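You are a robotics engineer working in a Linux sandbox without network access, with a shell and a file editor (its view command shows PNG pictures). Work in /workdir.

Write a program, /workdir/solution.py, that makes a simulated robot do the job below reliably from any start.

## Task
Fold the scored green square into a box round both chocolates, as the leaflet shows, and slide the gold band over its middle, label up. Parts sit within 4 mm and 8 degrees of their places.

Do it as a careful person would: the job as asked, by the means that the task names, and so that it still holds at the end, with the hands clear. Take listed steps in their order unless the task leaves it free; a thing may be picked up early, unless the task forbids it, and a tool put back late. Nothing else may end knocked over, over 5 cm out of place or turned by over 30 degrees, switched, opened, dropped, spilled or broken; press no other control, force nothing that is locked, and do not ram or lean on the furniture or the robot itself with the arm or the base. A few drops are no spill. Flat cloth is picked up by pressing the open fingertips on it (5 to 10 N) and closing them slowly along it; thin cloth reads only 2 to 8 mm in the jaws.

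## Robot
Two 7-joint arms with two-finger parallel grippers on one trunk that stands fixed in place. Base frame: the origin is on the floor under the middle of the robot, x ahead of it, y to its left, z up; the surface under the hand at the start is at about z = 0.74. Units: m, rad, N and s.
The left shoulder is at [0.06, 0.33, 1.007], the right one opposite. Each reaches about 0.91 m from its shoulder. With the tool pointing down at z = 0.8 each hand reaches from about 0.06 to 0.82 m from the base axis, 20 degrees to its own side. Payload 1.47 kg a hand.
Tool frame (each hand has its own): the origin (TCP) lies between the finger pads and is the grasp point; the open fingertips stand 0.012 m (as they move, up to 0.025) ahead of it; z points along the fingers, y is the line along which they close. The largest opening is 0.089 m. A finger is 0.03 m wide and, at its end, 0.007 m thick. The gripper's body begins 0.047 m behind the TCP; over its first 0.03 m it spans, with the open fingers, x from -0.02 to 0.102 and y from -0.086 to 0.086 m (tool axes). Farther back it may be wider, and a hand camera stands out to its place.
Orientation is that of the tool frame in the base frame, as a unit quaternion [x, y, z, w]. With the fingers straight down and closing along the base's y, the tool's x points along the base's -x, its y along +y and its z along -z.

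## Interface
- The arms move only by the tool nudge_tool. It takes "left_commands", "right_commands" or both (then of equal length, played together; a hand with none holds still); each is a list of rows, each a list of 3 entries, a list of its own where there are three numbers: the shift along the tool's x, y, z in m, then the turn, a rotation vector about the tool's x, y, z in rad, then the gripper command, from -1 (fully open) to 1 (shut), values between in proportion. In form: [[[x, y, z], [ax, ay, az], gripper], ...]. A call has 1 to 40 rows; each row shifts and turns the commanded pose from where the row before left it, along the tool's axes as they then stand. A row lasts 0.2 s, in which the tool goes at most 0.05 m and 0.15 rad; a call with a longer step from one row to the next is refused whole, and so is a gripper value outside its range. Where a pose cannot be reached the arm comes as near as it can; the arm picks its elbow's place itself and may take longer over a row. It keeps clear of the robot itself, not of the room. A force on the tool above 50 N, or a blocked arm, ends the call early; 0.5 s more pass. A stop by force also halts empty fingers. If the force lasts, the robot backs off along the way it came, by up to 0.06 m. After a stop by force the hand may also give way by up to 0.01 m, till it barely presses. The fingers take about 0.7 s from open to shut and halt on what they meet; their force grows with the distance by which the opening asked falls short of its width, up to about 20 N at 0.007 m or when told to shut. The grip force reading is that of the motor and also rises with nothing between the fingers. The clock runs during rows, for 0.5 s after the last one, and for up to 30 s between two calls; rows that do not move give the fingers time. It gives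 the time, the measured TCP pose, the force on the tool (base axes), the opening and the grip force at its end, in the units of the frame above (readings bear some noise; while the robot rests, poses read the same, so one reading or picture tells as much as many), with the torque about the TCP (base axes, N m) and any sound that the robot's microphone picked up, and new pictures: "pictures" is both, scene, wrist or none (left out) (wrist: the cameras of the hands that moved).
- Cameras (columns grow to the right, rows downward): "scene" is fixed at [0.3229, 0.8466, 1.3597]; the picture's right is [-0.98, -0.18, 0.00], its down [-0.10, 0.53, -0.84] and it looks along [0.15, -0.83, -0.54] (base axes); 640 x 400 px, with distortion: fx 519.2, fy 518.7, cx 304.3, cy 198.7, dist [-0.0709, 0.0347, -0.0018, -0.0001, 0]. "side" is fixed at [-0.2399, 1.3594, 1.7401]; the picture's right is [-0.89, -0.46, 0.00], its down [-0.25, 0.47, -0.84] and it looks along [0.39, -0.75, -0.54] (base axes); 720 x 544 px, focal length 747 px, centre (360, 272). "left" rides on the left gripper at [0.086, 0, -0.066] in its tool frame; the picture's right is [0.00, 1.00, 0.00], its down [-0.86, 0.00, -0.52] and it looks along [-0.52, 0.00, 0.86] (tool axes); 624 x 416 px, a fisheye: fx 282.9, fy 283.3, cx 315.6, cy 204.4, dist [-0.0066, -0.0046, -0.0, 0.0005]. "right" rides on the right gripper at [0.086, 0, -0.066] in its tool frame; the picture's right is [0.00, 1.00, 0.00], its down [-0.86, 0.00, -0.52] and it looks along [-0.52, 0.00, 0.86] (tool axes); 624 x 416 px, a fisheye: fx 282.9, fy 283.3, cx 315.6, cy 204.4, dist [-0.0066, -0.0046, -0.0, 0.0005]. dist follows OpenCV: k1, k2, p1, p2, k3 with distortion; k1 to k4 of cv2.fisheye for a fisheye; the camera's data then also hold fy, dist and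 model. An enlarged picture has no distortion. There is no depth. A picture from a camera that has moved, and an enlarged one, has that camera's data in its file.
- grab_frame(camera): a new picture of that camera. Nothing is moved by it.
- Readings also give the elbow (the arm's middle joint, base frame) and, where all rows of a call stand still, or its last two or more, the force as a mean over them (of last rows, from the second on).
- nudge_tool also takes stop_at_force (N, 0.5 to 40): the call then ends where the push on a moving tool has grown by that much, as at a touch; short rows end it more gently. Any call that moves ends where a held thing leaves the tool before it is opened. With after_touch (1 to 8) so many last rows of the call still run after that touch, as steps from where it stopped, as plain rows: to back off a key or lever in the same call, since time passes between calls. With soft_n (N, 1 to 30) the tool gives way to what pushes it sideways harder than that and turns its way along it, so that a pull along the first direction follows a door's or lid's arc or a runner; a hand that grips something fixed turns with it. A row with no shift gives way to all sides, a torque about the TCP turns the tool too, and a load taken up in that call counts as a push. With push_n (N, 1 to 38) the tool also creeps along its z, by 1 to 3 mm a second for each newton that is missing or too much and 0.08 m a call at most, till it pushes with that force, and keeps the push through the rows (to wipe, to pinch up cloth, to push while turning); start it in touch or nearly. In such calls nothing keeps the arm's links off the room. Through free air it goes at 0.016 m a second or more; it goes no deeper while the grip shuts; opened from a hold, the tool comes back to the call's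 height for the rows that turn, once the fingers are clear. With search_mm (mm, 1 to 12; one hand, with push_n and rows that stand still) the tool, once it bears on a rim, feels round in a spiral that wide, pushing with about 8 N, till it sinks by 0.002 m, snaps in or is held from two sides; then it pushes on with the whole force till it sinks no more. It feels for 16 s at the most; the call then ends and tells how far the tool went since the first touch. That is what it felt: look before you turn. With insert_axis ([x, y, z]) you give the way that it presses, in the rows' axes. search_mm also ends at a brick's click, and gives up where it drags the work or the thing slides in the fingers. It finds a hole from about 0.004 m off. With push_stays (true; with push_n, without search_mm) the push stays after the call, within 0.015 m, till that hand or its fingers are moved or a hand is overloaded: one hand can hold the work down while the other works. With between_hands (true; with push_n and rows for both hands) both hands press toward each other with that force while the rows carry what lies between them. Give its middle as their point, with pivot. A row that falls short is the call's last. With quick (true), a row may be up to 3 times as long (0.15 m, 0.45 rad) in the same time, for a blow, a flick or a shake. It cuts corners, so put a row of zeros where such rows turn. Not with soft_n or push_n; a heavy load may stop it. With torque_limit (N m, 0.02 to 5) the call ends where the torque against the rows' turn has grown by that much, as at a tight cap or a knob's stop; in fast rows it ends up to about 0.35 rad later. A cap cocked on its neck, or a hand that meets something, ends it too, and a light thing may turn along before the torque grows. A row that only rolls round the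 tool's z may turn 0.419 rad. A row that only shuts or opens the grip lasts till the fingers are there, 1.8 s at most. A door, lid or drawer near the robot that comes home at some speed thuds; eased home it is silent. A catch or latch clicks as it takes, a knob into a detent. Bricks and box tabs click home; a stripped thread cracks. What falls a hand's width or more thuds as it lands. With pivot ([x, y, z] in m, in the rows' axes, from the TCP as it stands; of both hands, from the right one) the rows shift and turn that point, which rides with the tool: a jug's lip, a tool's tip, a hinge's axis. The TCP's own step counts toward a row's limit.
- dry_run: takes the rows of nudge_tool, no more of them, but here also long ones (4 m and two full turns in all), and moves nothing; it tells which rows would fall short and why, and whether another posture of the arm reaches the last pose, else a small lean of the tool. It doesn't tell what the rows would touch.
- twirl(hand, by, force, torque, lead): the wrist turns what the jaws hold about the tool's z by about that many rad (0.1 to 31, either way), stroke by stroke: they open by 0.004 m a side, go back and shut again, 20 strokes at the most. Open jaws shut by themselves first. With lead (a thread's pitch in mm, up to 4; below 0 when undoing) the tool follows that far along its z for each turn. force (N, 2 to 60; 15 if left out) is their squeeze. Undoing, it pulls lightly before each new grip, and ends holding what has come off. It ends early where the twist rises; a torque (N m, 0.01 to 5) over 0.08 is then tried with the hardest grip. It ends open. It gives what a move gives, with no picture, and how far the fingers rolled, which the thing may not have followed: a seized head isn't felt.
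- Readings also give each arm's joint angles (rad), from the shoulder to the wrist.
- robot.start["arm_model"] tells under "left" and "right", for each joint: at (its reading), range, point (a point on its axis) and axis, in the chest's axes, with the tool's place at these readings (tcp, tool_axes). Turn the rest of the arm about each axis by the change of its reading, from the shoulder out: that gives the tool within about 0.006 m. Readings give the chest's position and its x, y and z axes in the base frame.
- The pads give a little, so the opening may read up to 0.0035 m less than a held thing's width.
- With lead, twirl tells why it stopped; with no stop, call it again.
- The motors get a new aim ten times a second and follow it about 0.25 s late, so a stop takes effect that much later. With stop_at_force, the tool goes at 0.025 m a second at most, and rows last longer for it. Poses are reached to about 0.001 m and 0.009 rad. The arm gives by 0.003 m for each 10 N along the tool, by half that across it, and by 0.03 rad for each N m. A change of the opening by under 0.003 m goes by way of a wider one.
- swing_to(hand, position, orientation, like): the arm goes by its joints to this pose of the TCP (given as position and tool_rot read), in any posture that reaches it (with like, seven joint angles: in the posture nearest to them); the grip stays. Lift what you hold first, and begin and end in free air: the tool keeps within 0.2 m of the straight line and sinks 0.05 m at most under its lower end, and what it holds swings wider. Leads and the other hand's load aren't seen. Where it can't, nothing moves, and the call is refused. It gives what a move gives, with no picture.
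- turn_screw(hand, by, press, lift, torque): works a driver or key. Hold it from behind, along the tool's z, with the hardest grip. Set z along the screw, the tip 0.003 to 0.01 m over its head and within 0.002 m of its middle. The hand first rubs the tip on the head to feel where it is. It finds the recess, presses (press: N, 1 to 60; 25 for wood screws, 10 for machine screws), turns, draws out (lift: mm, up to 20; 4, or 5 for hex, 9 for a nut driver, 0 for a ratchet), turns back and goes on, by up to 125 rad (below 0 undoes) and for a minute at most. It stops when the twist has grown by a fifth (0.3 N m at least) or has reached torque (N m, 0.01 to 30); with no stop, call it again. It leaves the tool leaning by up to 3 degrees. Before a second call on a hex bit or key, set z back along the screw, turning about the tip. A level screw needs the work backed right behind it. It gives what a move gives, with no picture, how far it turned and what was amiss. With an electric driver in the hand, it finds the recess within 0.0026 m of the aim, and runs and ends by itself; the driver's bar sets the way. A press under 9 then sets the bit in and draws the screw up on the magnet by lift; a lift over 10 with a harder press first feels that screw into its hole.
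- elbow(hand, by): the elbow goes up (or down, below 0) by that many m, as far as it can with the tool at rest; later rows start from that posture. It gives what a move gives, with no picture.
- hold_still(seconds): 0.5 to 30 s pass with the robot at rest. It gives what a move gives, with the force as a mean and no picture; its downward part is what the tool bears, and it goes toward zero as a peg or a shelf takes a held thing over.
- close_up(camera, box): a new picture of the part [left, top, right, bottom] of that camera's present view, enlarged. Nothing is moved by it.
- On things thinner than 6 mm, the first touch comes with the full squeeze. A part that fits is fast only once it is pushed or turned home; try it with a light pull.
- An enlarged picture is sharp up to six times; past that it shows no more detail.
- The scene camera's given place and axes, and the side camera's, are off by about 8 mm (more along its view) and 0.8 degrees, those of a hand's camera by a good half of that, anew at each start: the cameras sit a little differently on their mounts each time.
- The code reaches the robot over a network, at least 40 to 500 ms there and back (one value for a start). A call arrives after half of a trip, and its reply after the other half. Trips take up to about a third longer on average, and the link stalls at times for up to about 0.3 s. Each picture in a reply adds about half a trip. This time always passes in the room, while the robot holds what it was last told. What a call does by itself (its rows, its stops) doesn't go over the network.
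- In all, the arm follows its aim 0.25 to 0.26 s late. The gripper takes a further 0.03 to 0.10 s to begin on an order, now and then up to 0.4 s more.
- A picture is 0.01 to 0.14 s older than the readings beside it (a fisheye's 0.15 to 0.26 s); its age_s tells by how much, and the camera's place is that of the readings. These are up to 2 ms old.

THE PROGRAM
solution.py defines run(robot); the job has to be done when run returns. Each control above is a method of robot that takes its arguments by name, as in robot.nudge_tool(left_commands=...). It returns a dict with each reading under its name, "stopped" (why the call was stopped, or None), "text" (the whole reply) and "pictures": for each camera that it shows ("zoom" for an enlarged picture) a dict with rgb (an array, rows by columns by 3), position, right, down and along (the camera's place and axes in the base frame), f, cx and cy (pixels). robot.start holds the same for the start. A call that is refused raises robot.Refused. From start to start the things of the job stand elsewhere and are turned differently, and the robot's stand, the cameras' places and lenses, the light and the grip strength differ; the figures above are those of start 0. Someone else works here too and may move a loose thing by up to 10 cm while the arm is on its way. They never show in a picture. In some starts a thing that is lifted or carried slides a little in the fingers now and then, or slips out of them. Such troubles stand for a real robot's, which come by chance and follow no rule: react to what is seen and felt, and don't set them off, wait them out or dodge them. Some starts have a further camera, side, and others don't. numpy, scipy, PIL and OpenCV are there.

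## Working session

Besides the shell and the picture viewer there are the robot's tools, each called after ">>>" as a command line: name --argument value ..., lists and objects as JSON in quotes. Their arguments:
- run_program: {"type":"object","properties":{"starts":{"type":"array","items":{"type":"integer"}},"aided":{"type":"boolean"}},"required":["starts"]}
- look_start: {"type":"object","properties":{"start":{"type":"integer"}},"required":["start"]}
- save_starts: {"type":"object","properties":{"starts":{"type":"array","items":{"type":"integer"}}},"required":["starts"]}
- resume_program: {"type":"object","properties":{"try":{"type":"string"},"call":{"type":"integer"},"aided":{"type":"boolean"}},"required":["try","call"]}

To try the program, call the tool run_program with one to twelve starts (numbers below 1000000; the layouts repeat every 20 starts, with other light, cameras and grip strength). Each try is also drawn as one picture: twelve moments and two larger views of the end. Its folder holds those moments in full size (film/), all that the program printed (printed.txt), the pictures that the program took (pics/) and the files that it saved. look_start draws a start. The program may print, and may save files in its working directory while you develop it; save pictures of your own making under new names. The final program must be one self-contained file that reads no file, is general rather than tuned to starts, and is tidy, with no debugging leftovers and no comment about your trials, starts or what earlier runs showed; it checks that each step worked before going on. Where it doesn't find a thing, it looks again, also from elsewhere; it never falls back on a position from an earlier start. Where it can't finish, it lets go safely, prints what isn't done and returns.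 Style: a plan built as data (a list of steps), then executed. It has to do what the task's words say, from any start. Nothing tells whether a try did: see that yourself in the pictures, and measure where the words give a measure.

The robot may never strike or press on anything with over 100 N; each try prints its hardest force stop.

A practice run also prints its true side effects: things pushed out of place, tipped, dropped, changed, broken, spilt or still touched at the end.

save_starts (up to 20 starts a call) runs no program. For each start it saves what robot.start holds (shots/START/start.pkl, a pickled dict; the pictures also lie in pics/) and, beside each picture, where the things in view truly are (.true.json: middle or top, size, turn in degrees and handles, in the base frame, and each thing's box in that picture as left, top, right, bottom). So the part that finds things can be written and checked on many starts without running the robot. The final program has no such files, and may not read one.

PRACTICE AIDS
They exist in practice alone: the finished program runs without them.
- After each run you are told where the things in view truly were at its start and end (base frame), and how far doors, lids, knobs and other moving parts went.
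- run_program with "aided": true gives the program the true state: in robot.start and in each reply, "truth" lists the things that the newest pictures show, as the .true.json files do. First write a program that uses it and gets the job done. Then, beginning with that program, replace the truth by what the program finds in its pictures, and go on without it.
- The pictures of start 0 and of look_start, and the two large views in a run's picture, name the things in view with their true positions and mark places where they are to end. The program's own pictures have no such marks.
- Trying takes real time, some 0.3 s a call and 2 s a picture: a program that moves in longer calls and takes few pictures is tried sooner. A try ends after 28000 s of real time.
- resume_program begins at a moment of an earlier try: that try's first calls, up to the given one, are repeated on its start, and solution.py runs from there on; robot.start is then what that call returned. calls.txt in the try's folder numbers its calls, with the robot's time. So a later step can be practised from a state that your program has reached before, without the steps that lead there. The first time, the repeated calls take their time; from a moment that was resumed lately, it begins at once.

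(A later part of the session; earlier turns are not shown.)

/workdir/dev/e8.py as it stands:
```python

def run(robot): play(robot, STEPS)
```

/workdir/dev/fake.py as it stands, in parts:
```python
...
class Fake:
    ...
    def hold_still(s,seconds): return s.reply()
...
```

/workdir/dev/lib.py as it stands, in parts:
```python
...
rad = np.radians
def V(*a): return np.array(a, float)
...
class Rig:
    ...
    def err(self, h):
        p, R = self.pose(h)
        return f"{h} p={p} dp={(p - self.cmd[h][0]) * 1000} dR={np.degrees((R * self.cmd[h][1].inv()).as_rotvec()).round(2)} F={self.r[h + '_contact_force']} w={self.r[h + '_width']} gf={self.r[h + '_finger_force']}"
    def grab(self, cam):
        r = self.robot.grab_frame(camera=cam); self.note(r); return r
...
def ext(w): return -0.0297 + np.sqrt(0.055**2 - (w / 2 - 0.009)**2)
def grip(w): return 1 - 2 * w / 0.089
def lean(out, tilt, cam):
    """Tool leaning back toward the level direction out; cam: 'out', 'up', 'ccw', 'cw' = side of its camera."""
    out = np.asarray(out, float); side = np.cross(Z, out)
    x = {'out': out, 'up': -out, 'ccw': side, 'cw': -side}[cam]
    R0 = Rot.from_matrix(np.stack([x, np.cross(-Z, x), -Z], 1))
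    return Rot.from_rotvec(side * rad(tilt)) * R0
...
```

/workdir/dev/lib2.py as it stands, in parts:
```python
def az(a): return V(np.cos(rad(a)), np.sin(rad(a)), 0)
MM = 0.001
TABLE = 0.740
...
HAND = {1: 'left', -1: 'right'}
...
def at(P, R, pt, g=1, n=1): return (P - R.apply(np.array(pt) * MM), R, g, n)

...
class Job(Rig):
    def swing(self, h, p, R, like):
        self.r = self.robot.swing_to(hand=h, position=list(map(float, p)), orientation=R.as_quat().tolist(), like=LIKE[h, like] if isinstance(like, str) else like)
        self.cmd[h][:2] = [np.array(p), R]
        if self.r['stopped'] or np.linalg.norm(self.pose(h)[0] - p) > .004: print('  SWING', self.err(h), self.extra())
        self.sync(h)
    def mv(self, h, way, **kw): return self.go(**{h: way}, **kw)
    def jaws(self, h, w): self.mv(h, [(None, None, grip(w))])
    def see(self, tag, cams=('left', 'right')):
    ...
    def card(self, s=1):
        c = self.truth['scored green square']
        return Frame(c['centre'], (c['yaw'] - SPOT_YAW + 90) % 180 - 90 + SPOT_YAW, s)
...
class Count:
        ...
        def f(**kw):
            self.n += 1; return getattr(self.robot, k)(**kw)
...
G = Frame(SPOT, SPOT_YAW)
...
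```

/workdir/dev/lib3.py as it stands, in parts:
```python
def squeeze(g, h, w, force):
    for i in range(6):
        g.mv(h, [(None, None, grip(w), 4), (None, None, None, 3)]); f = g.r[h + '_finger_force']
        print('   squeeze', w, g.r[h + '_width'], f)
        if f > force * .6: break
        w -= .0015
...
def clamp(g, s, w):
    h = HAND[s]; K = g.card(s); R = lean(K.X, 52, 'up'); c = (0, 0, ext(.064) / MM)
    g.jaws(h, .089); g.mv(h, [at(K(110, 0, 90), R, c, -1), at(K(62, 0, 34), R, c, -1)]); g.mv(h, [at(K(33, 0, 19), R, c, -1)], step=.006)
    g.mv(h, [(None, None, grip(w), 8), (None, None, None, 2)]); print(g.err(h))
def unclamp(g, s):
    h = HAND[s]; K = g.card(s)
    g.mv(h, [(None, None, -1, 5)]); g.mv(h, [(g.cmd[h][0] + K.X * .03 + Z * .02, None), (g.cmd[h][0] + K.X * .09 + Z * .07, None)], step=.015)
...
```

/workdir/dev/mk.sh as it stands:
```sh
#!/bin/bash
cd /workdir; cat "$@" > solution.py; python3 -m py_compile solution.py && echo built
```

```bash
cd /workdir; cat > dev/lib4.py <<'E'

def shut_end(g, s, firm):
    h = HAND[s]; K = g.card(s); P = lambda x, z, t, n=1: at(K(x, 0, z), lean(K.X, t, 'up'), (-15, 0, 24.6), 1, n)
    g.mv(h, [P(125, 70, 35), P(118, 3, 35)]); g.mv(h, [P(70, 3, 35)], step=.005); g.see('  wall in', [h])
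    if firm: squeeze(g, HAND[-s], .0625, 12)
    g.mv(h, [P(68, 3, 35, 4)]); g.see('  wall home', [h])
    g.mv(h, [P(74, 8, 35), P(68, 27, 40), P(52, 34, 42)], step=.004); g.see('  point 1', [h])
    arc = [P(42.5 + 20 * np.cos(rad(a)), 27.2 + 20 * np.sin(rad(a)), 42) for a in (135, 150, 165, 180, 194)]
    g.mv(h, arc, step=.003); g.robot.hold_still(seconds=10); g.see('  point 2', [h])
    g.mv(h, arc[::-1] + [P(45, 70, 42)], step=.006); g.mv(h, [P(110, 90, 45)])
def s_end1(g): clamp(g, -1, .066); shut_end(g, 1, True)
def s_end2(g): clamp(g, 1, .064); squeeze(g, 'left', .0625, 12); unclamp(g, -1); g.see('  handed'); shut_end(g, -1, False)
def long_point(g, k, upto):
    h = 'right'; K = g.card(-1); P = lambda y, z, n=1: at(K(10, (y + 7) * k, z), lean(K.X, 55, 'up'), (-15, 0, 24.6), 1, n)
    A = lambda a: P(31 + 20 * np.cos(rad(a)), 28.8 + 20 * np.sin(rad(a)))
    g.mv(h, [P(50, 90), P(48, 48)]); g.mv(h, [A(a) for a in (95, 110, 125, 140, 155)], step=.004); g.see('  half', [h])
    g.mv(h, [A(170), A(180), A(upto)], step=.002); g.robot.hold_still(seconds=10); g.see('  down', [h])
    g.mv(h, [A(a) for a in (170, 150, 130, 110)] + [P(40, 90)], step=.006)
def s_pt1(g): long_point(g, -1, 190)
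def s_pt2(g): long_point(g, 1, 187); g.mv('right', [(G(-110, 0, 110), None)])
def band_of(g):
    t = g.truth['gold paper band']; return V(*t['centre']), t['yaw']
def s_stage(g):
    h = 'right'; K = g.card(-1); c = (0, 0, ext(.072) / MM); down = lambda yaw: lean(az(yaw), 0, 'out')
    p, yaw = band_of(g); yaw = (yaw - 140 + 90) % 180 - 90 + 140
    g.jaws(h, .089); g.mv(h, [(G(-190, 0, 170), None)]); g.swing(h, V(p[0], p[1], .9), down(yaw), 'down'); g.grab(h); p, _ = band_of(g)
    g.mv(h, [at(p + Z * .04, down(yaw), c, -1), at(p - Z * .006, down(yaw), c, -1)], step=.015); squeeze(g, h, .067, 8)
    g.mv(h, [(g.cmd[h][0] + Z * .06, None)]); g.grab(h); print(g.truth['gold paper band'])
    R = lean(K.X, 0, 'up'); g.mv(h, [at(K(170, 0, 75), R, c, None)])
    R = lean(K.X, 0, 'up'); g.mv(h, [at(K(155, 0, 20), R, c, None), at(K(155, 0, 12), R, c, None)], step=.01); g.mv(h, [(None, None, -1, 4)])
    g.mv(h, [at(K(175, 0, 90), lean(K.X, 20, 'up'), c, None)]); g.grab(h); print(g.truth['gold paper band'])
def s_band(g):
    h = 'right'; K = g.card(-1); c = (0, 0, ext(.072) / MM); p, yaw = band_of(g); R = lean(K.X, 55, 'up'); p[2] = TABLE
    g.mv(h, [at(p + K.X * .05 + Z * .06, R, c, None)]); g.mv(h, [at(p + K.X * .002 + Z * .018, R, c, None)], step=.01); squeeze(g, h, .066, 15); print(g.err(h))
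    P = lambda x, z=0: at(K(x + 2, 0, 18 + z), R, c, None)
    g.mv(h, [P(130, 8), P(70, 8), P(64, 0)], step=.015); g.mv('left', [(g.cmd['left'][0] + Z * .0023, None, None, 3)]); print(g.err('left'))
    for x in (58, 54, 50, 46, 40, 30, 15, 0):
        g.mv(h, [P(x)], step=.003, stop_at_force=20); g.see(f'  x={x}', [h]); t = g.truth['gold paper band']; print('      ', t['centre'], t['yaw'], t['tilt'])
        if g.r['stopped']: break
    g.mv('left', [(g.cmd['left'][0] - Z * .0018, None, None, 3)])
    g.mv(h, [(None, None, -1, 4)]); g.mv(h, [(g.cmd[h][0] + K.X * .08 + Z * .07, None)], step=.015); g.see('  band on'); unclamp(g, 1)
STEPS = STEPS[:-4] + [(f.__name__[2:], f) for f in (s_end1, s_end2, s_pt1, s_pt2, s_stage, s_band)]
E
dev/mk.sh dev/lib.py dev/lib2.py dev/lib3.py dev/lib4.py dev/e8.py; cat dev/fake.py | head -70; python3 dev/fake.py 2>&1 | tail -30 | cut -c1-160
```

```text
built
"""Ideal robot: plays the rows and reports gripper-gripper and gripper-table clearance."""
import sys,pickle,numpy as np,importlib.util,inspect
from scipy.spatial.transform import Rotation as Rot
def ext(w): return -29.7+np.sqrt(55**2-(w/2-9)**2)
def boxes(w):
    e=ext(w); k=50+36*w/89
    B={'f+':(-16,16,w/2,w/2+7,e-40,e),'f-':(-16,16,-w/2-7,-w/2,e-40,e),'r+':(-8,8,w/2,w/2+13,e-45,e-8),'r-':(-8,8,-w/2-13,-w/2,e-45,e-8),
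       'knuck':(-16,16,-k,k,-65,e-45),'body':(-22,22,-53,53,-80,-47),'body2':(-38,38,-53,53,-155,-80),'cam':(75,111,-22,22,-101,-64),'stalk':(38,80,-8,8,-128,-90),
       'block':(-58,-33,-30,30,-122,-78),'wrist':(-48,48,-48,48,-290,-155)}
    return {n:np.array(b,float).reshape(3,2) for n,b in B.items()}
def pts(b):
    g=[np.linspace(lo,hi,max(2,int((hi-lo)/9)+1)) for lo,hi in b]
    P=np.stack(np.meshgrid(*g,indexing='ij'),-1).reshape(-1,3)
    return P[((P==b[:,0])|(P==b[:,1])).sum(1)>=2]
def gap(a,b):
    best=(1e9,)
    for (p,R,w),(p2,R2,w2),sw in ((a,b,0),(b,a,1)):
        B2=boxes(w2)
        for n,bx in boxes(w).items():
            Q=R2.inv().apply(R.apply(pts(bx))+(p-p2)*1000)
            for m,c in B2.items():
                d=np.maximum(c[:,0]-Q,Q-c[:,1]); s=(np.linalg.norm(np.maximum(d,0),axis=1)+np.minimum(d.max(1),0)).min()
                if s<best[0]: best=(s,)+((m,n) if sw else (n,m))
    return best
def low(a):
    p,R,w=a
    return min(((R.apply(pts(b))[:,2].min()+p[2]*1000-740),n) for n,b in boxes(w).items() if n[0] not in 'fr')
class Fake:
    class Refused(Exception): pass
    def __init__(s,truth):
        s.start=pickle.load(open('shots/9/start.pkl','rb')); s.truth=truth; s.start['truth']=truth
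        s.h={h:[np.array(s.start[h+'_position']),Rot.from_quat(s.start[h+'_tool_rot']),89.] for h in('left','right')}
    def reply(s):
        r=dict(s.start); r['stopped']=None
        for h,(p,R,w) in s.h.items(): r[h+'_position']=p.tolist(); r[h+'_tool_rot']=R.as_quat().tolist(); r[h+'_width']=w/1000
        return r
    def nudge_tool(s,left_commands=None,right_commands=None,**kw):
        worst=(1e9,); lo=(1e9,)
        for i in range(len(left_commands or right_commands)):
            for h,c in(('left',left_commands),('right',right_commands)):
                if not c: continue
                d,a,g=c[i]; p,R,w=s.h[h]; p2=p+R.apply(d); w=44.5*(1-g); R2=R*Rot.from_rotvec(a)
                if kw.get('stop_at_force'):
                    z=min(R2.apply(pts(boxes(w)[n]))[:,2].min() for n in('f+','f-'))/1000+p2[2]
                    if z<.7405: p2=p2+[0,0,.7405-z]; s.h[h]=[p2,R2,w]; r=s.reply(); r['stopped']='as was asked'; return r
                s.h[h]=[p2,R2,w]; lo=min(lo,low(s.h[h])+(h,))
            if np.linalg.norm(s.h['left'][0]-s.h['right'][0])<.3: worst=min(worst,gap(s.h['left'],s.h['right'])+(i,))
        if worst[0]<12 or lo[0]<12:
            f=[f'{x.function}:{x.lineno}' for x in inspect.stack()[1:6] if x.function not in('go','mv','<module>')]
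            print('   CLOSE',f,'gap %.0f'%worst[0],worst[1:],'low %.0f'%lo[0],lo[1:])
        return s.reply()
    def swing_to(s,hand,position,orientation,like=None): s.h[hand][:2]=np.array(position),Rot.from_quat(orientation); return s.reply()
    def grab_frame(s,camera): return s.reply()
    def hold_still(s,seconds): return s.reply()
if __name__=='__main__':
    sp=importlib.util.spec_from_file_location('sol','solution.py'); m=importlib.util.module_from_spec(sp); sp.loader.exec_module(m)
    T=[dict(name='scored green square',centre=[*m.SPOT[:2],.741],yaw=m.SPOT_YAW,tilt=0),dict(name='gold paper band',centre=[.5,0,.758],yaw=70,tilt=0,foot_top_z=[.74,.776])]+[dict(name='round chocolate',centre=[.4,y,.749],yaw=0,tilt=0) for y in(-.1,0)]
    m.Job.see=lambda *a,**k:None
    m.run(Fake(T))
   squeeze 0.056499999999999995 0.0565 0.1
   squeeze 0.05499999999999999 0.05499999999999999 0.1
== pt1 after call 224
== pt2 after call 229
== stage after call 235
   squeeze 0.067 0.067 0.1
   squeeze 0.0655 0.0655 0.1
   squeeze 0.064 0.06400000000000002 0.1
   squeeze 0.0625 0.06250000000000001 0.1
   squeeze 0.061 0.061 0.1
   squeeze 0.0595 0.0595 0.1
{'name': 'gold paper band', 'centre': [0.5, 0, 0.758], 'yaw': 70, 'tilt': 0, 'foot_top_z': [0.74, 0.776]}
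{'name': 'gold paper band', 'centre': [0.5, 0, 0.758], 'yaw': 70, 'tilt': 0, 'foot_top_z': [0.74, 0.776]}
== band after call 253
   squeeze 0.066 0.066 0.1
   squeeze 0.0645 0.06450000000000002 0.1
   squeeze 0.063 0.063 0.1
   squeeze 0.0615 0.0615 0.1
   squeeze 0.06 0.06 0.1
   squeeze 0.058499999999999996 0.05849999999999999 0.1
right p=[ 0.5029 -0.0167  0.7684] dp=[ 0. -0.  0.] dR=[-0.  0. -0.] F=[0.3, 0.0, 0.6] w=0.05849999999999999 gf=0.1
left p=[0.4115 0.3382 0.7738] dp=[ 0. -0.  0.] dR=[0. 0. 0.] F=[0.0, 1.0, 0.3] w=0.05499999999999999 gf=0.1
       [0.5, 0, 0.758] 70 0
       [0.5, 0, 0.758] 70 0
       [0.5, 0, 0.758] 70 0
       [0.5, 0, 0.758] 70 0
       [0.5, 0, 0.758] 70 0
       [0.5, 0, 0.758] 70 0
       [0.5, 0, 0.758] 70 0
       [0.5, 0, 0.758] 70 0
```

```bash
cd /workdir; python3 dev/fake.py 2>&1 | grep -E "CLOSE" | cut -c1-170 | tail -12
```

```text
   CLOSE ['f:238', 'wall:216', 's_long1:255'] gap 8 ('knuck', 'knuck', 13) low 41 ('cam', 'left')
   CLOSE ['f:238', 'wall:218', 's_long1:255'] gap 10 ('knuck', 'body', 0) low 46 ('cam', 'left')
   CLOSE ['f:238', 'wall:216', 's_long2:256'] gap 8 ('knuck', 'knuck', 13) low 41 ('cam', 'right')
   CLOSE ['f:238', 'wall:218', 's_long2:256'] gap 10 ('body', 'knuck', 0) low 46 ('cam', 'right')
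```

>>> run_program --starts '[9]' --aided true

```text
start 9: the program ran to its end; ended at 501 s after 280 calls; force stops 0; side effects: none; picture: runs/019_start9/film.png
truly, at the start (base frame, m): scored green square middle [0.418, 0.191, 0.741], turned 173.0 degrees; gold paper band middle [0.534, 0.031, 0.758], turned 35.0 degrees; round chocolate middle [0.64, -0.218, 0.749], turned -166.0 degrees; round chocolate middle [0.608, -0.099, 0.749], turned -47.0 degrees; swap trimmings board middle [0.439, -0.156, 0.743], turned -89.0 degrees; scored green square back point middle [0.409, 0.118, 0.751], turned to 16.0 degrees (shut 90.0, open 0.0); scored green square left back tab middle [0.468, 0.146, 0.746], turned to 22.0 degrees (shut 90.0, open 0.0); scored green square back wall middle [0.413, 0.145, 0.743], turned to 9.0 degrees (shut 90.0, open 0.0); scored green square left point middle [0.498, 0.181, 0.749], turned to 16.0 degrees (shut 90.0, open 0.0); scored green square left wall middle [0.475, 0.184, 0.743], turned to 8.9 degrees (shut 90.0, open 0.0); scored green square left front tab middle [0.477, 0.223, 0.746], turned to 22.0 degrees (shut 90.0, open 0.0); scored green square right back tab middle [0.358, 0.159, 0.746], turned to 22.0 degrees (shut 90.0, open 0.0); scored green square front point middle [0.426, 0.263, 0.751], turned to 16.0 degrees (shut 86.0, open 0.0); scored green square front wall middle [0.423, 0.236, 0.743], turned to 9.0 degrees (shut 90.0, open 0.0); scored green square right wall middle [0.36, 0.197, 0.743], turned to 8.9 degrees (shut 90.0, open 0.0); scored green square right point middle [0.337, 0.2, 0.749], turned to 16.0 degrees (shut 90.0, open 0.0)
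truly, at the end (base frame, m): scored green square middle [0.418, 0.308, 0.741], turned 97.0 degrees; gold paper band middle [0.418, 0.291, 0.758], turned -84.0 degrees; round chocolate middle [0.419, 0.286, 0.751], turned -170.0 degrees; round chocolate middle [0.414, 0.328, 0.75], turned -43.0 degrees; scored green square left point middle [0.423, 0.273, 0.77], turned to 83.3 degrees (shut 90.0, open 0.0); scored green square left wall middle [0.424, 0.262, 0.755], turned to 85.6 degrees (shut 90.0, open 0.0); scored green square left back tab middle [0.393, 0.267, 0.754], turned to 90.7 degrees (shut 90.0, open 0.0); scored green square left front tab middle [0.453, 0.275, 0.754], turned to 90.4 degrees (shut 90.0, open 0.0); scored green square back point middle [0.402, 0.306, 0.769], turned to 86.9 degrees (shut 90.0, open 0.0); scored green square front point middle [0.434, 0.31, 0.771], turned to 81.9 degrees (shut 86.0, open 0.0); scored green square right wall middle [0.412, 0.351, 0.754], turned to 94.9 degrees (shut 90.0, open 0.0); scored green square right point middle [0.414, 0.339, 0.767], turned to 82.2 degrees (shut 90.0, open 0.0); scored green square back wall middle [0.386, 0.304, 0.755], turned to 91.1 degrees (shut 90.0, open 0.0); scored green square front wall middle [0.449, 0.312, 0.755], turned to 91.1 degrees (shut 90.0, open 0.0); scored green square right back tab middle [0.383, 0.339, 0.751], turned to 90.2 degrees (shut 90.0, open 0.0); scored green square right front tab middle [0.444, 0.347, 0.751], turned to 90.2 degrees (shut 90.0, open 0.0)
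truly, parts that move: scored green square back point turns from 90 (shut) to 0 (open) degrees: 16 at the start, -8.2 to 95.3 on the way, 86.9 at the end; scored green square left back tab turns from 90 (shut) to 0 (open) degrees: 22 at the start, 22 to 145.6 on the way, 90.7 at the end; scored green square back wall turns from 90 (shut) to 0 (open) degrees: 9 at the start, 2.9 to 134.9 on the way, 91.1 at the end; scored green square left point turns from 90 (shut) to 0 (open) degrees: 16 at the start, 16 to 103.4 on the way, 83.3 at the end; scored green square left wall turns from 90 (shut) to 0 (open) degrees: 8.9 at the start, 2 to 94.1 on the way, 85.6 at the end; scored green square left front tab turns from 90 (shut) to 0 (open) degrees: 22 at the start, 22 to 136.3 on the way, 90.4 at the end; scored green square right back tab turns from 90 (shut) to 0 (open) degrees: 22 at the start, 22 to 145.5 on the way, 90.2 at the end; scored green square front point turns from 86 (shut) to 0 (open) degrees: 16 at the start, 4.9 to 85 on the way, 81.9 at the end
98 t0 F[[0.8, 0.3, 1.0], [0.5, -0.5, 0.1]]
== band after call 250
   squeeze 0.066 0.0716 20.9
right p=[0.4469 0.1311 0.7685] dp=[0.5449 0.8575 0.0514] dR=[-0.23 -0.11 -0.28] F=[-0.3, 0.7, 0.7] w=0.0716 gf=20.9
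left p=[0.4128 0.3483 0.7724] dp=[ 0.6146 -1.1886 -1.3733] dR=[0.17 0.15 0.06] F=[-0.3, 0.2, -0.5] w=0.065 gf=11.3
  x=58          95 109  92  98 | 95  86 | 57  60 | 91  92 | 55  26 | [0.42, 0.3, 0.743] 98 t0 F[[1.0, 1.4, -0.3], [-0.1, 0.2, 0.9]]
       [0.43, 0.243, 0.758] -82.0 0
  x=54          95 109  92  98 | 95  86 | 57  63 | 91  92 | 55  26 | [0.42, 0.3, 0.743] 98 t0 F[[0.5, -0.2, -0.2], [-0.4, 0.3, 0.2]]
       [0.429, 0.246, 0.758] -82.0 0
  x=50          95 109  92  98 | 95  86 | 57  69 | 91  92 | 55  26 | [0.42, 0.301, 0.743] 98 t0 F[[-0.3, 1.0, -1.0], [-0.5, -1.7, 2.1]]
       [0.429, 0.251, 0.758] -82.0 0
  x=46          96 108  92  97 | 95  86 | 57  69 | 91  92 | 55  26 | [0.42, 0.302, 0.743] 99 t0 F[[-0.6, 3.7, -1.8], [0.7, -4.1, 2.1]]
       [0.429, 0.252, 0.758] -82.0 0
  x=40          98 107  93  97 | 95  86 | 57  70 | 91  92 | 55  27 | [0.421, 0.305, 0.742] 100 t1 F[[-1.5, 7.3, -3.0], [1.0, -8.9, 5.2]]
       [0.43, 0.257, 0.758] -83.0 0
  SHORT ['right p=[0.4345 0.2464 0.7683] dp=[ 7.9697 -7.1345 -0.1486] dR=[-0.26 -0.13 -1.29] F=[2.9, -12.9, 3.6] w=0.0716 gf=21.6'] []
  x=30         101 115  94 100 | 95  86 | 61  72 | 91  92 | 64  30 | [0.422, 0.31, 0.742] 102 t1 F[[-2.8, 11.5, -1.9], [2.9, -12.9, 3.6]]
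       [0.433, 0.263, 0.758] -83.0 0
  SHORT ['right p=[0.4312 0.2632 0.7674] dp=[ 6.7573 -5.1885 -1.0486] dR=[-0.69 -0.31 -0.82] F=[7.0, -17.5, 4.4] w=0.0716 gf=21.6'] []
  x=15         108 130  97 104 | 95  86 | 67  75 | 92  92 | 70  55 | [0.422, 0.314, 0.744] 104 t0 F[[-5.6, 15.3, -0.6], [7.0, -17.5, 4.4]]
       [0.43, 0.274, 0.759] -84.0 5
  SHORT ['right p=[0.4176 0.2868 0.7668] dp=[-4.7551  3.5575 -1.6486] dR=[-0.12 -0.08  0.56] F=[7.4, -8.0, 0.7] w=0.0716 gf=21.0'] []
  x=0          112 110  98  97 | 95  86 | 84  86 | 92  92 | 88  84 | [0.417, 0.311, 0.744] 98 t3 F[[-6.5, 7.1, 2.0], [7.4, -8.0, 0.7]]
       [0.417, 0.294, 0.759] -82.0 6
  SHORT ['right p=[0.4083 0.2932 0.7673] dp=[-9.3  6.4  0.5] dR=[0.39 0.6  1.03] F=[1.9, 0.4, -1.0] w=0.0886 gf=0.2'] []
  band on      114 111  99  98 | 95  86 | 83  85 | 92  92 | 86  81 | [0.418, 0.307, 0.744] 98 t4 F[[-0.8, -0.6, 3.9], [0.5, 0.0, -0.2]]
band            90  90  91  90 | 95  86 | 82  83 | 91  91 | 87  82 | [0.418, 0.308, 0.741] 97 t1 F[[0.0, 0.5, -0.6], [-0.2, 0.2, 0.6]]
```

```bash
cd /workdir; sed -n '/== end1/,/== band/p' runs/019_start9/printed.txt | cut -c1-150; ls runs/019_start9/pics | tail -42 | tr '\n' ' ' | cut -c1-600
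```

```text
== end1 after call 172
right p=[0.4314 0.2395 0.7739] dp=[ 3.3853 -0.7899  2.4267] dR=[ 0.37 -0.01  0.07] F=[1.2, -0.7, 3.9] w=0.065 gf=1.1
  wall in       89  89  89  88 | 96  36 | 18  18 | 90  90 | -1  12 | [0.419, 0.301, 0.74] 98 t0 F[[0.2, 0.1, 0.4], [-0.5, 0.3, -0.3]]
   squeeze 0.0625 0.0645 7.0
   squeeze 0.061 0.064 10.9
  wall home    108 117 114  91 | 95  37 | 18  18 | 92  92 | -1  13 | [0.42, 0.3, 0.741] 98 t0 F[[-0.3, 1.8, 0.0], [0.7, -3.0, 0.2]]
  point 1      110 117 115  91 | 95  37 | 24  18 | 92  92 | -1  14 | [0.419, 0.301, 0.741] 98 t0 F[[0.7, -0.5, 0.7], [-0.4, 0.4, 0.8]]
  point 2      110 117 115  91 | 96  37 | 97  18 | 92  92 | -1  14 | [0.419, 0.301, 0.74] 98 t0 F[[-0.5, -1.3, 1.5], [0.9, 1.1, 0.5]]
end1           110 117 115  91 | 96  37 | 57  18 | 92  92 | -1  14 | [0.419, 0.301, 0.741] 98 t0 F[[-0.6, -0.3, -0.1], [-0.1, -0.7, 1.8]]
== end2 after call 192
left p=[0.4127 0.3484 0.77  ] dp=[ 0.5146 -1.0886 -1.4733] dR=[0.02 0.14 0.05] F=[-0.1, -0.4, -1.0] w=0.065 gf=1.8
   squeeze 0.0625 0.065 6.9
   squeeze 0.061 0.065 10.6
  handed       112 111  91  91 | 96  37 | 57  18 | 92  92 | -1  14 | [0.419, 0.3, 0.741] 98 t0 F[[0.1, 0.5, 0.8], [0.5, 0.4, 0.3]]
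  wall in      110 108  98  97 | 96  86 | 57  18 | 92  92 | -1  14 | [0.42, 0.3, 0.741] 98 t0 F[[-0.9, 1.1, -0.1], [0.3, -1.1, 0.8]]
  wall home    108 103 100  97 | 96  87 | 57  18 | 92  91 | -1  14 | [0.42, 0.302, 0.741] 99 t0 F[[0.9, 2.3, -0.6], [-1.0, -1.9, 0.4]]
  point 1      108 103 100  97 | 96  87 | 57  31 | 92  91 | -1  14 | [0.42, 0.3, 0.741] 98 t0 F[[0.4, 1.0, 0.0], [0.1, 0.2, -0.1]]
  point 2      108 103 100  97 | 96  87 | 57 103 | 92  91 | -1  14 | [0.42, 0.3, 0.741] 98 t0 F[[0.5, 0.1, 0.1], [-0.5, 0.1, 0.2]]
end2           108 103 100  97 | 96  87 | 57  60 | 92  91 | -1  14 | [0.42, 0.3, 0.741] 98 t0 F[[-0.4, -0.8, -0.3], [-0.9, -0.7, 0.6]]
== pt1 after call 216
  half         112 103 102  97 | 96  87 | 57  60 | 92  91 | 58  14 | [0.42, 0.3, 0.741] 98 t0 F[[0.4, -0.1, -0.3], [-0.6, -0.5, 0.3]]
  down         110 103 100  96 | 96  87 | 91  62 | 92  91 | 95  14 | [0.419, 0.3, 0.74] 98 t0 F[[-0.4, 0.0, 0.9], [1.5, -0.1, 1.9]]
pt1            110 103 100  96 | 96  87 | 57  60 | 92  91 | 55  14 | [0.42, 0.3, 0.741] 98 t0 F[[0.4, -0.2, 0.1], [0.1, -0.4, -0.8]]
== pt2 after call 225
  half         110 108 100  98 | 96  87 | 57  60 | 92  92 | 56  47 | [0.419, 0.3, 0.74] 98 t0 F[[-1.7, 0.5, -0.8], [2.2, 0.3, 4.0]]
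  SHORT ['right p=[0.4452 0.2819 0.8036] dp=[ 4.2287  0.7119 10.8401] dR=[ 1.11 -0.53  0.01] F=[1.9, -1.2, 12.6] w=0.0 gf=22.0'] []
  down          89  94  90  92 | 96  87 | 57  60 | 91  91 | 58  49 | [0.419, 0.3, 0.74] 98 t0 F[[-2.1, 0.3, 0.4], [1.9, -1.2, 12.6]]
  SHORT ['right p=[0.4669 0.2853 0.8439] dp=[ -2.6414   0.0967 -12.4973] dR=[-0.87  0.32  0.06] F=[0.0, -0.2, 0.0] w=0.0 gf=22.3'] []
pt2             94 109  92  98 | 95  86 | 57  60 | 91  92 | 55  26 | [0.42, 0.3, 0.741] 98 t0 F[[-0.4, 0.4, -0.5], [-0.4, -0.1, 0.1]]
== stage after call 235
   squeeze 0.067 0.0717 15.8
{'name': 'gold paper band', 'centre': [0.534, 0.03, 0.816], 'size': [0.034, 0.072, 0.036], 'yaw': 35.0, 'tilt': 0, 'foot_top_z': [0.798, 0.834]}
{'name': 'gold paper band', 'centre': [0.444, 0.147, 0.758], 'size': [0.034, 0.072, 0.036], 'yaw': -82.0, 'tilt': 0, 'foot_top_z': [0.74, 0.776]}
stage           95 109  92  98 | 95  86 | 57  60 | 91  92 | 55  26 | [0.42, 0.3, 0.741] 98 t0 F[[0.8, 0.3, 1.0], [0.5, -0.5, 0.1]]
== band after call 250
268_right.json 268_right.png 271_right.json 271_right.png 275_left.json 275_left.png 276_right.json 276_right.png 280_right.json 280_right.png 284_right.json 284_right.png 290_right.json 290_right.png 291_left.json 291_left.png 292_right.json 292_right.png 299_right.json 299_right.png 301_right.json 301_right.png 303_right.json 303_right.png 305_right.json 305_right.png 307_right.json 307_right.png 309_right.json 309_right.png 311_right.json 311_right.png 314_right.json 314_right.png 318_left.json 318_left.png 319_right.json 319_right.png 322_left.json 322_left.png 323_right.json 323_right.png
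```

View /workdir/runs/019_start9/film.png

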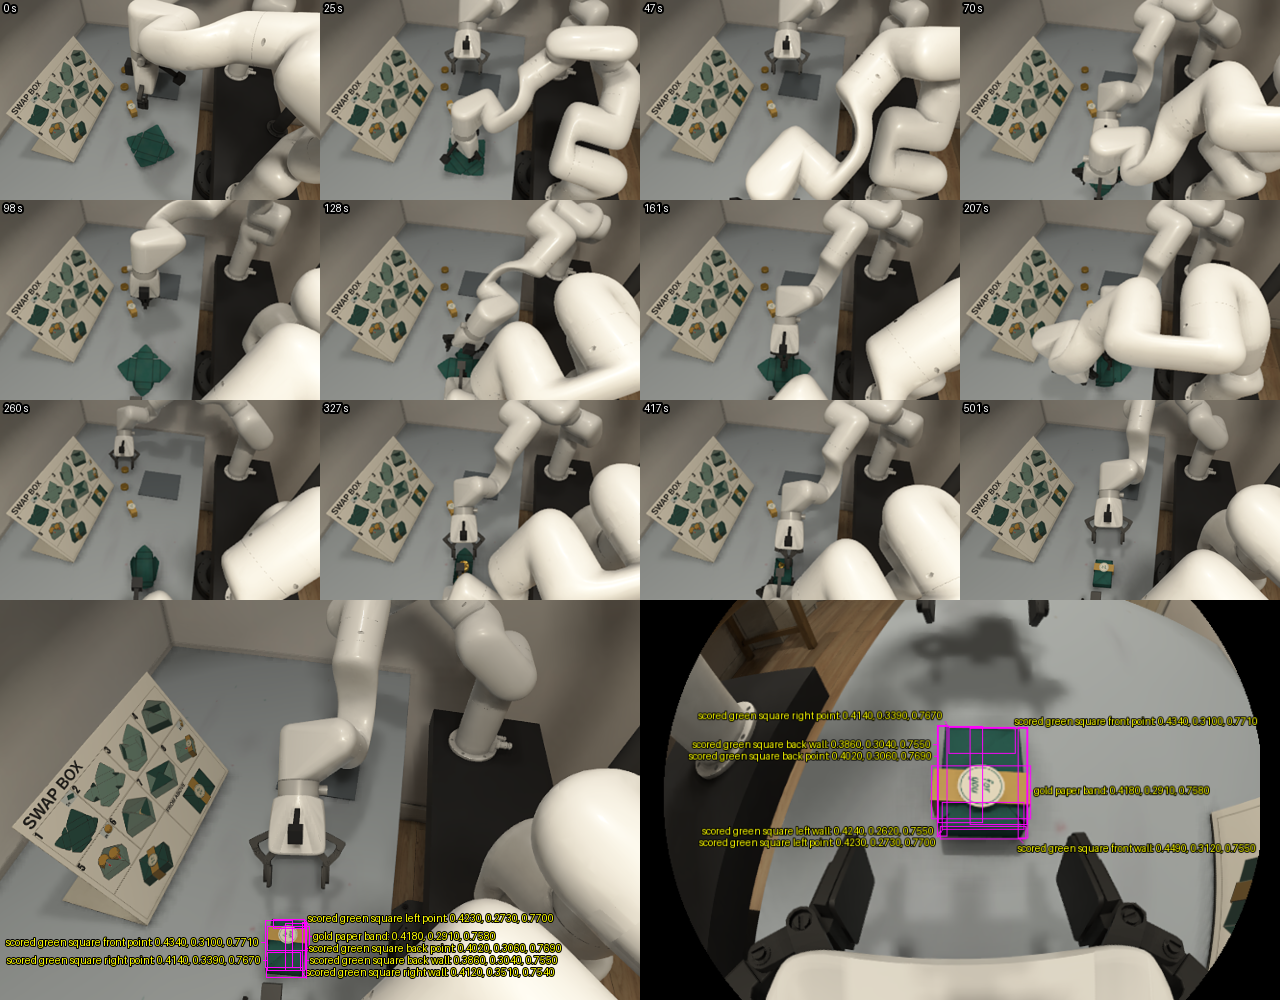

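```bash
cd /workdir; python3 - <<'E'
s=open('dev/lib4.py').read()
a=s.index('def shut_end'); b=s.index('def band_of')
s=s[:a]+'''def push(g, h, d, force, most=12):
    for i in range(most):
        g.mv(h, [(None, None, None, 3)]); f = -np.dot(g.r[h + '_contact_force'], d)
        if f > force * .85: break
        g.mv(h, [(g.cmd[h][0] + d * min(2, (force - f) * .3) * MM, None)])
    return f
def shut_end(g, s, firm):
    h = HAND[s]; K = g.card(s); P = lambda x, z, t, n=1: at(K(x, 0, z), lean(K.X, t, 'up'), (-15, 0, 24.6), 1, n)
    g.mv(h, [P(125, 70, 35), P(118, 3, 35)]); g.mv(h, [P(72.5, 3, 35)], step=.005); g.see('  wall in', [h])
    if firm: squeeze(g, HAND[-s], .061, 12)
    K = g.card(s); Q = lambda x: at(K(x, 0, 13), lean(K.X, 21, 'up'), (15, 0, ext(.056) / MM), grip(.056))
    g.mv(h, [P(85, 6, 30), Q(60)], step=.01); g.mv(h, [Q(47)], step=.005)
    for f in (4, 8, 12): push(g, h, -K.X, f); g.see(f'  gauge {f}', [h])
    g.mv(h, [Q(58)], step=.005); K = g.card(s)
    g.mv(h, [P(84, 14, 35), P(72, 27, 40), P(54, 34, 42)], step=.006)
    arc = [P(43.6 + 20 * np.cos(rad(a)), 27.2 + 20 * np.sin(rad(a)), 42) for a in (135, 150, 165, 180, 195)]
    g.mv(h, arc, step=.003); g.robot.hold_still(seconds=10); g.see('  point 2', [h])
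    g.mv(h, arc[::-1] + [P(45, 70, 42)], step=.006); g.mv(h, [P(110, 90, 45)])
def s_end1(g): clamp(g, -1, .066); shut_end(g, 1, True)
def s_end2(g): clamp(g, 1, .064); squeeze(g, 'left', .061, 12); unclamp(g, -1); g.see('  handed'); shut_end(g, -1, False)
def s_pt1(g):
    h = 'right'; K = g.card(-1); P = lambda a, b, z, n=1: at(K(15, (a + b) / 2, z), lean(K.X, 55, 'up'), (-15, 0, ext((b - a) * MM) / MM), grip((b - a) * MM), n)
    g.jaws(h, .085); g.mv(h, [P(-42, 43, 95), P(-42, 43, 47)])
    g.mv(h, [P(-28, 57, 48), P(-18, 67, 45), P(-12, 73, 41), P(-10, 75, 39)], step=.004); g.see('  first', [h])
    g.mv(h, [P(-10, 21, 39, 14), P(-10, 21, 39, 3)]); g.see('  second', [h])
    g.mv(h, [P(-10, 21, 34)], step=.002); g.see('  half', [h])
    g.mv(h, [P(-10, 21, 28.5)], step=.002); g.see('  flat', [h]); push(g, h, -Z, 8); g.robot.hold_still(seconds=10); g.see('  down', [h])
    g.mv(h, [P(-10, 21, 45)], step=.003); g.mv(h, [P(-10, 21, 80)]); g.mv('right', [(G(-110, 0, 110), None)])
'''+s[b:]
s=s.replace('s_pt1, s_pt2,','s_pt1,').replace('(58, 54, 50, 46, 40, 30, 15, 0)','(55, 52, 49, 46, 42, 36, 25, 12, 0)').replace(", stop_at_force=20","")
open('dev/lib4.py','w').write(s)
E
dev/mk.sh dev/lib.py dev/lib2.py dev/lib3.py dev/lib4.py dev/e8.py; python3 dev/fake.py 2>&1 | grep -E "CLOSE|Error" | cut -c1-170 | tail -12
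```

```text
built
   CLOSE ['f:238', 'push:308', 'shut_end:318'] gap -9 ('cam', 'cam', 0) low 44 ('knuck', 'right')
   CLOSE ['f:238', 'push:310', 'shut_end:318'] gap -10 ('cam', 'cam', 0) low 44 ('knuck', 'right')
   CLOSE ['f:238', 'push:308', 'shut_end:318'] gap -10 ('cam', 'cam', 0) low 44 ('knuck', 'right')
   CLOSE ['f:238', 'push:310', 'shut_end:318'] gap -12 ('cam', 'cam', 0) low 44 ('knuck', 'right')
   CLOSE ['f:238', 'push:308', 'shut_end:318'] gap -12 ('cam', 'cam', 0) low 44 ('knuck', 'right')
   CLOSE ['f:238', 'push:310', 'shut_end:318'] gap -13 ('cam', 'cam', 0) low 44 ('knuck', 'right')
   CLOSE ['f:238', 'push:308', 'shut_end:318'] gap -13 ('cam', 'cam', 0) low 44 ('knuck', 'right')
   CLOSE ['f:238', 'push:310', 'shut_end:318'] gap -13 ('cam', 'cam', 0) low 44 ('knuck', 'right')
   CLOSE ['f:238', 'push:308', 'shut_end:318'] gap -13 ('cam', 'cam', 0) low 44 ('knuck', 'right')
   CLOSE ['f:238', 'push:310', 'shut_end:318'] gap -11 ('cam', 'cam', 0) low 44 ('knuck', 'right')
   CLOSE ['f:238', 'shut_end:319', 's_end2:325'] gap -12 ('cam', 'cam', 0) low 44 ('knuck', 'right')
   CLOSE ['f:238', 's_band:353', 'play:245'] gap 12 ('f+', 'f-', 2) low 33 ('knuck', 'left')
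```

>>> run_program --starts '[9]' --aided true

```text
start 9: the program ran to its end; ended at 648 s after 428 calls; force stops 0; side effects: none; picture: runs/020_start9/film.png
truly, at the start (base frame, m): scored green square middle [0.418, 0.191, 0.741], turned 173.0 degrees; gold paper band middle [0.534, 0.031, 0.758], turned 35.0 degrees; round chocolate middle [0.64, -0.218, 0.749], turned -166.0 degrees; round chocolate middle [0.608, -0.099, 0.749], turned -47.0 degrees; swap trimmings board middle [0.439, -0.156, 0.743], turned -89.0 degrees; scored green square back point middle [0.409, 0.118, 0.751], turned to 16.0 degrees (shut 90.0, open 0.0); scored green square left back tab middle [0.468, 0.146, 0.746], turned to 22.0 degrees (shut 90.0, open 0.0); scored green square back wall middle [0.413, 0.145, 0.743], turned to 9.0 degrees (shut 90.0, open 0.0); scored green square left point middle [0.498, 0.181, 0.749], turned to 16.0 degrees (shut 90.0, open 0.0); scored green square left wall middle [0.475, 0.184, 0.743], turned to 8.9 degrees (shut 90.0, open 0.0); scored green square left front tab middle [0.477, 0.223, 0.746], turned to 22.0 degrees (shut 90.0, open 0.0); scored green square right back tab middle [0.358, 0.159, 0.746], turned to 22.0 degrees (shut 90.0, open 0.0); scored green square front point middle [0.426, 0.263, 0.751], turned to 16.0 degrees (shut 86.0, open 0.0); scored green square front wall middle [0.423, 0.236, 0.743], turned to 9.0 degrees (shut 90.0, open 0.0); scored green square right wall middle [0.36, 0.197, 0.743], turned to 8.9 degrees (shut 90.0, open 0.0); scored green square right point middle [0.337, 0.2, 0.749], turned to 16.0 degrees (shut 90.0, open 0.0)
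truly, at the end (base frame, m): scored green square middle [0.398, 0.369, 0.74], turned 87.0 degrees; gold paper band middle [0.401, 0.287, 0.758], turned -73.0 degrees; round chocolate middle [0.409, 0.349, 0.75], turned -164.0 degrees; round chocolate middle [0.407, 0.389, 0.75], turned -51.0 degrees; scored green square right point middle [0.401, 0.426, 0.771], turned to 60.8 degrees (shut 90.0, open 0.0); scored green square front point middle [0.441, 0.366, 0.782], turned to -0.1 degrees (shut 86.0, open 0.0); scored green square right front tab middle [0.43, 0.412, 0.755], turned to 96.4 degrees (shut 90.0, open 0.0); scored green square left point middle [0.395, 0.305, 0.77], turned to 44.2 degrees (shut 90.0, open 0.0); scored green square right wall middle [0.401, 0.422, 0.75], turned to 49.6 degrees (shut 90.0, open 0.0); scored green square right back tab middle [0.369, 0.416, 0.755], turned to 81.0 degrees (shut 90.0, open 0.0); scored green square front wall middle [0.434, 0.367, 0.754], turned to 75.7 degrees (shut 90.0, open 0.0); scored green square left wall middle [0.395, 0.314, 0.75], turned to 45.0 degrees (shut 90.0, open 0.0); scored green square left front tab middle [0.425, 0.32, 0.754], turned to 98.1 degrees (shut 90.0, open 0.0); scored green square back point middle [0.343, 0.372, 0.776], turned to -0.9 degrees (shut 90.0, open 0.0); scored green square left back tab middle [0.364, 0.324, 0.754], turned to 81.0 degrees (shut 90.0, open 0.0); scored green square back wall middle [0.359, 0.371, 0.752], turned to 57.4 degrees (shut 90.0, open 0.0)
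truly, parts that move: scored green square back point turns from 90 (shut) to 0 (open) degrees: 16 at the start, -7.5 to 21 on the way, -0.9 at the end; scored green square left back tab turns from 90 (shut) to 0 (open) degrees: 22 at the start, 22 to 143.2 on the way, 81 at the end; scored green square back wall turns from 90 (shut) to 0 (open) degrees: 9 at the start, 2.3 to 133.3 on the way, 57.4 at the end; scored green square left point turns from 90 (shut) to 0 (open) degrees: 16 at the start, 16 to 90.1 on the way, 44.2 at the end; scored green square left wall turns from 90 (shut) to 0 (open) degrees: 8.9 at the start, 4.3 to 96.1 on the way, 45 at the end; scored green square left front tab turns from 90 (shut) to 0 (open) degrees: 22 at the start, 22 to 170.3 on the way, 98.1 at the end; scored green square right back tab turns from 90 (shut) to 0 (open) degrees: 22 at the start, 22 to 143 on the way, 81 at the end; scored green square front point turns from 86 (shut) to 0 (open) degrees: 16 at the start, -14.2 to 21.3 on the way, -0.1 at the end
[0.2, 0.2, 1.4] w=0.0544 gf=0.4
  x=55          81  96  81  96 | 54  84 | 64  43 | 58  84 |  0   2 | [0.404, 0.338, 0.741] 91 t0 F[[0.6, 0.5, 0.1], [-0.3, 0.2, -0.9]]
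       [0.406, 0.28, 0.759] -89.0 0
  x=52          81  96  81  96 | 57  85 | 65  43 | 58  84 |  0   2 | [0.404, 0.341, 0.74] 91 t0 F[[0.3, 0.8, -0.4], [0.1, 0.0, -0.6]]
       [0.406, 0.283, 0.759] -89.0 0
  x=49          81  96  82  96 | 59  85 | 65  43 | 58  84 |  0   2 | [0.404, 0.343, 0.74] 91 t0 F[[-1.4, 0.9, 0.4], [-0.8, 0.2, 0.0]]
       [0.406, 0.285, 0.759] -89.0 0
  x=46          81  96  81  96 | 51  85 | 61  43 | 58  84 |  0   2 | [0.403, 0.346, 0.74] 91 t0 F[[-0.6, -0.2, 0.3], [0.5, -0.2, 0.4]]
       [0.405, 0.288, 0.759] -89.0 0
  x=42          81  96  81  92 | 51  78 | 61  46 | 58  81 |  0   2 | [0.398, 0.353, 0.74] 97 t0 F[[-0.7, 1.2, 1.0], [-0.3, -1.0, -0.1]]
       [0.406, 0.292, 0.759] -89.0 0
  x=36          81  96  81  88 | 50  64 | 61  71 | 59  82 |  0   0 | [0.395, 0.36, 0.742] 101 t2 F[[0.4, 5.0, -3.0], [-1.1, -3.3, 2.0]]
       [0.406, 0.298, 0.76] -89.0 0
  SHORT ['right p=[0.4078 0.2871 0.7714] dp=[ 2.3369 -5.0034  2.9514] dR=[ 0.01  0.04 -0.15] F=[0.0, -10.4, 4.2] w=0.0715 gf=21.0'] []
  x=25          81  96  81  88 | 50  61 | 61  79 | 59  89 |  0  -6 | [0.396, 0.366, 0.743] 99 t3 F[[0.1, 11.2, -3.3], [0.0, -10.4, 4.2]]
       [0.407, 0.304, 0.76] -88.0 0
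  x=12          81 103  81 105 | 50  56 | 61  86 | 52 100 | -1  -6 | [0.4, 0.374, 0.745] 95 t6 F[[-2.5, 16.2, -6.2], [2.4, -17.2, 6.3]]
       [0.409, 0.314, 0.76] -87.0 5
  SHORT ['right p=[0.4099 0.3126 0.7666] dp=[ 5.3094 -4.4881 -1.8486] dR=[-0.53  0.23 -0.87] F=[1.2, -22.6, 5.3] w=0.0716 gf=21.5'] []
  x=0           81 109  81 109 | 50  52 | 61  89 | 49 103 | -1  -8 | [0.402, 0.379, 0.746] 94 t7 F[[-0.9, 21.2, -5.5], [1.2, -22.6, 5.3]]
       [0.41, 0.318, 0.76] -88.0 8
  SHORT ['left p=[0.4184 0.353  0.7738] dp=[ 1.743  14.9345  1.8267] dR=[ 1.32 -0.83  0.93] F=[-1.6, 22.4, -3.3] w=0.0549 gf=1.8'] []
  SHORT ['right p=[0.4003 0.319  0.7626] dp=[-9.6  6.4 -4. ] dR=[0.07 0.28 0.69] F=[-3.0, -7.2, -2.5] w=0.0879 gf=0.2'] []
  band on       81  96  81  98 | 50  45 | 61  44 | 57  90 | -1  -0 | [0.398, 0.369, 0.74] 87 t0 F[[-0.6, 1.0, 4.1], [0.1, 0.8, -0.4]]
  SHORT ['left p=[0.4175 0.3381 0.7744] dp=[ -0.9 -14.9   0.6] dR=[-0.55  0.8  -0.87] F=[0.6, 0.1, -0.2] w=0.0891 gf=0.1'] []
band            81  96  81  98 | 50  45 | 61  44 | 57  76 | -1  -0 | [0.398, 0.369, 0.74] 87 t0 F[[0.0, -0.5, 0.1], [0.3, 0.1, 0.3]]
```

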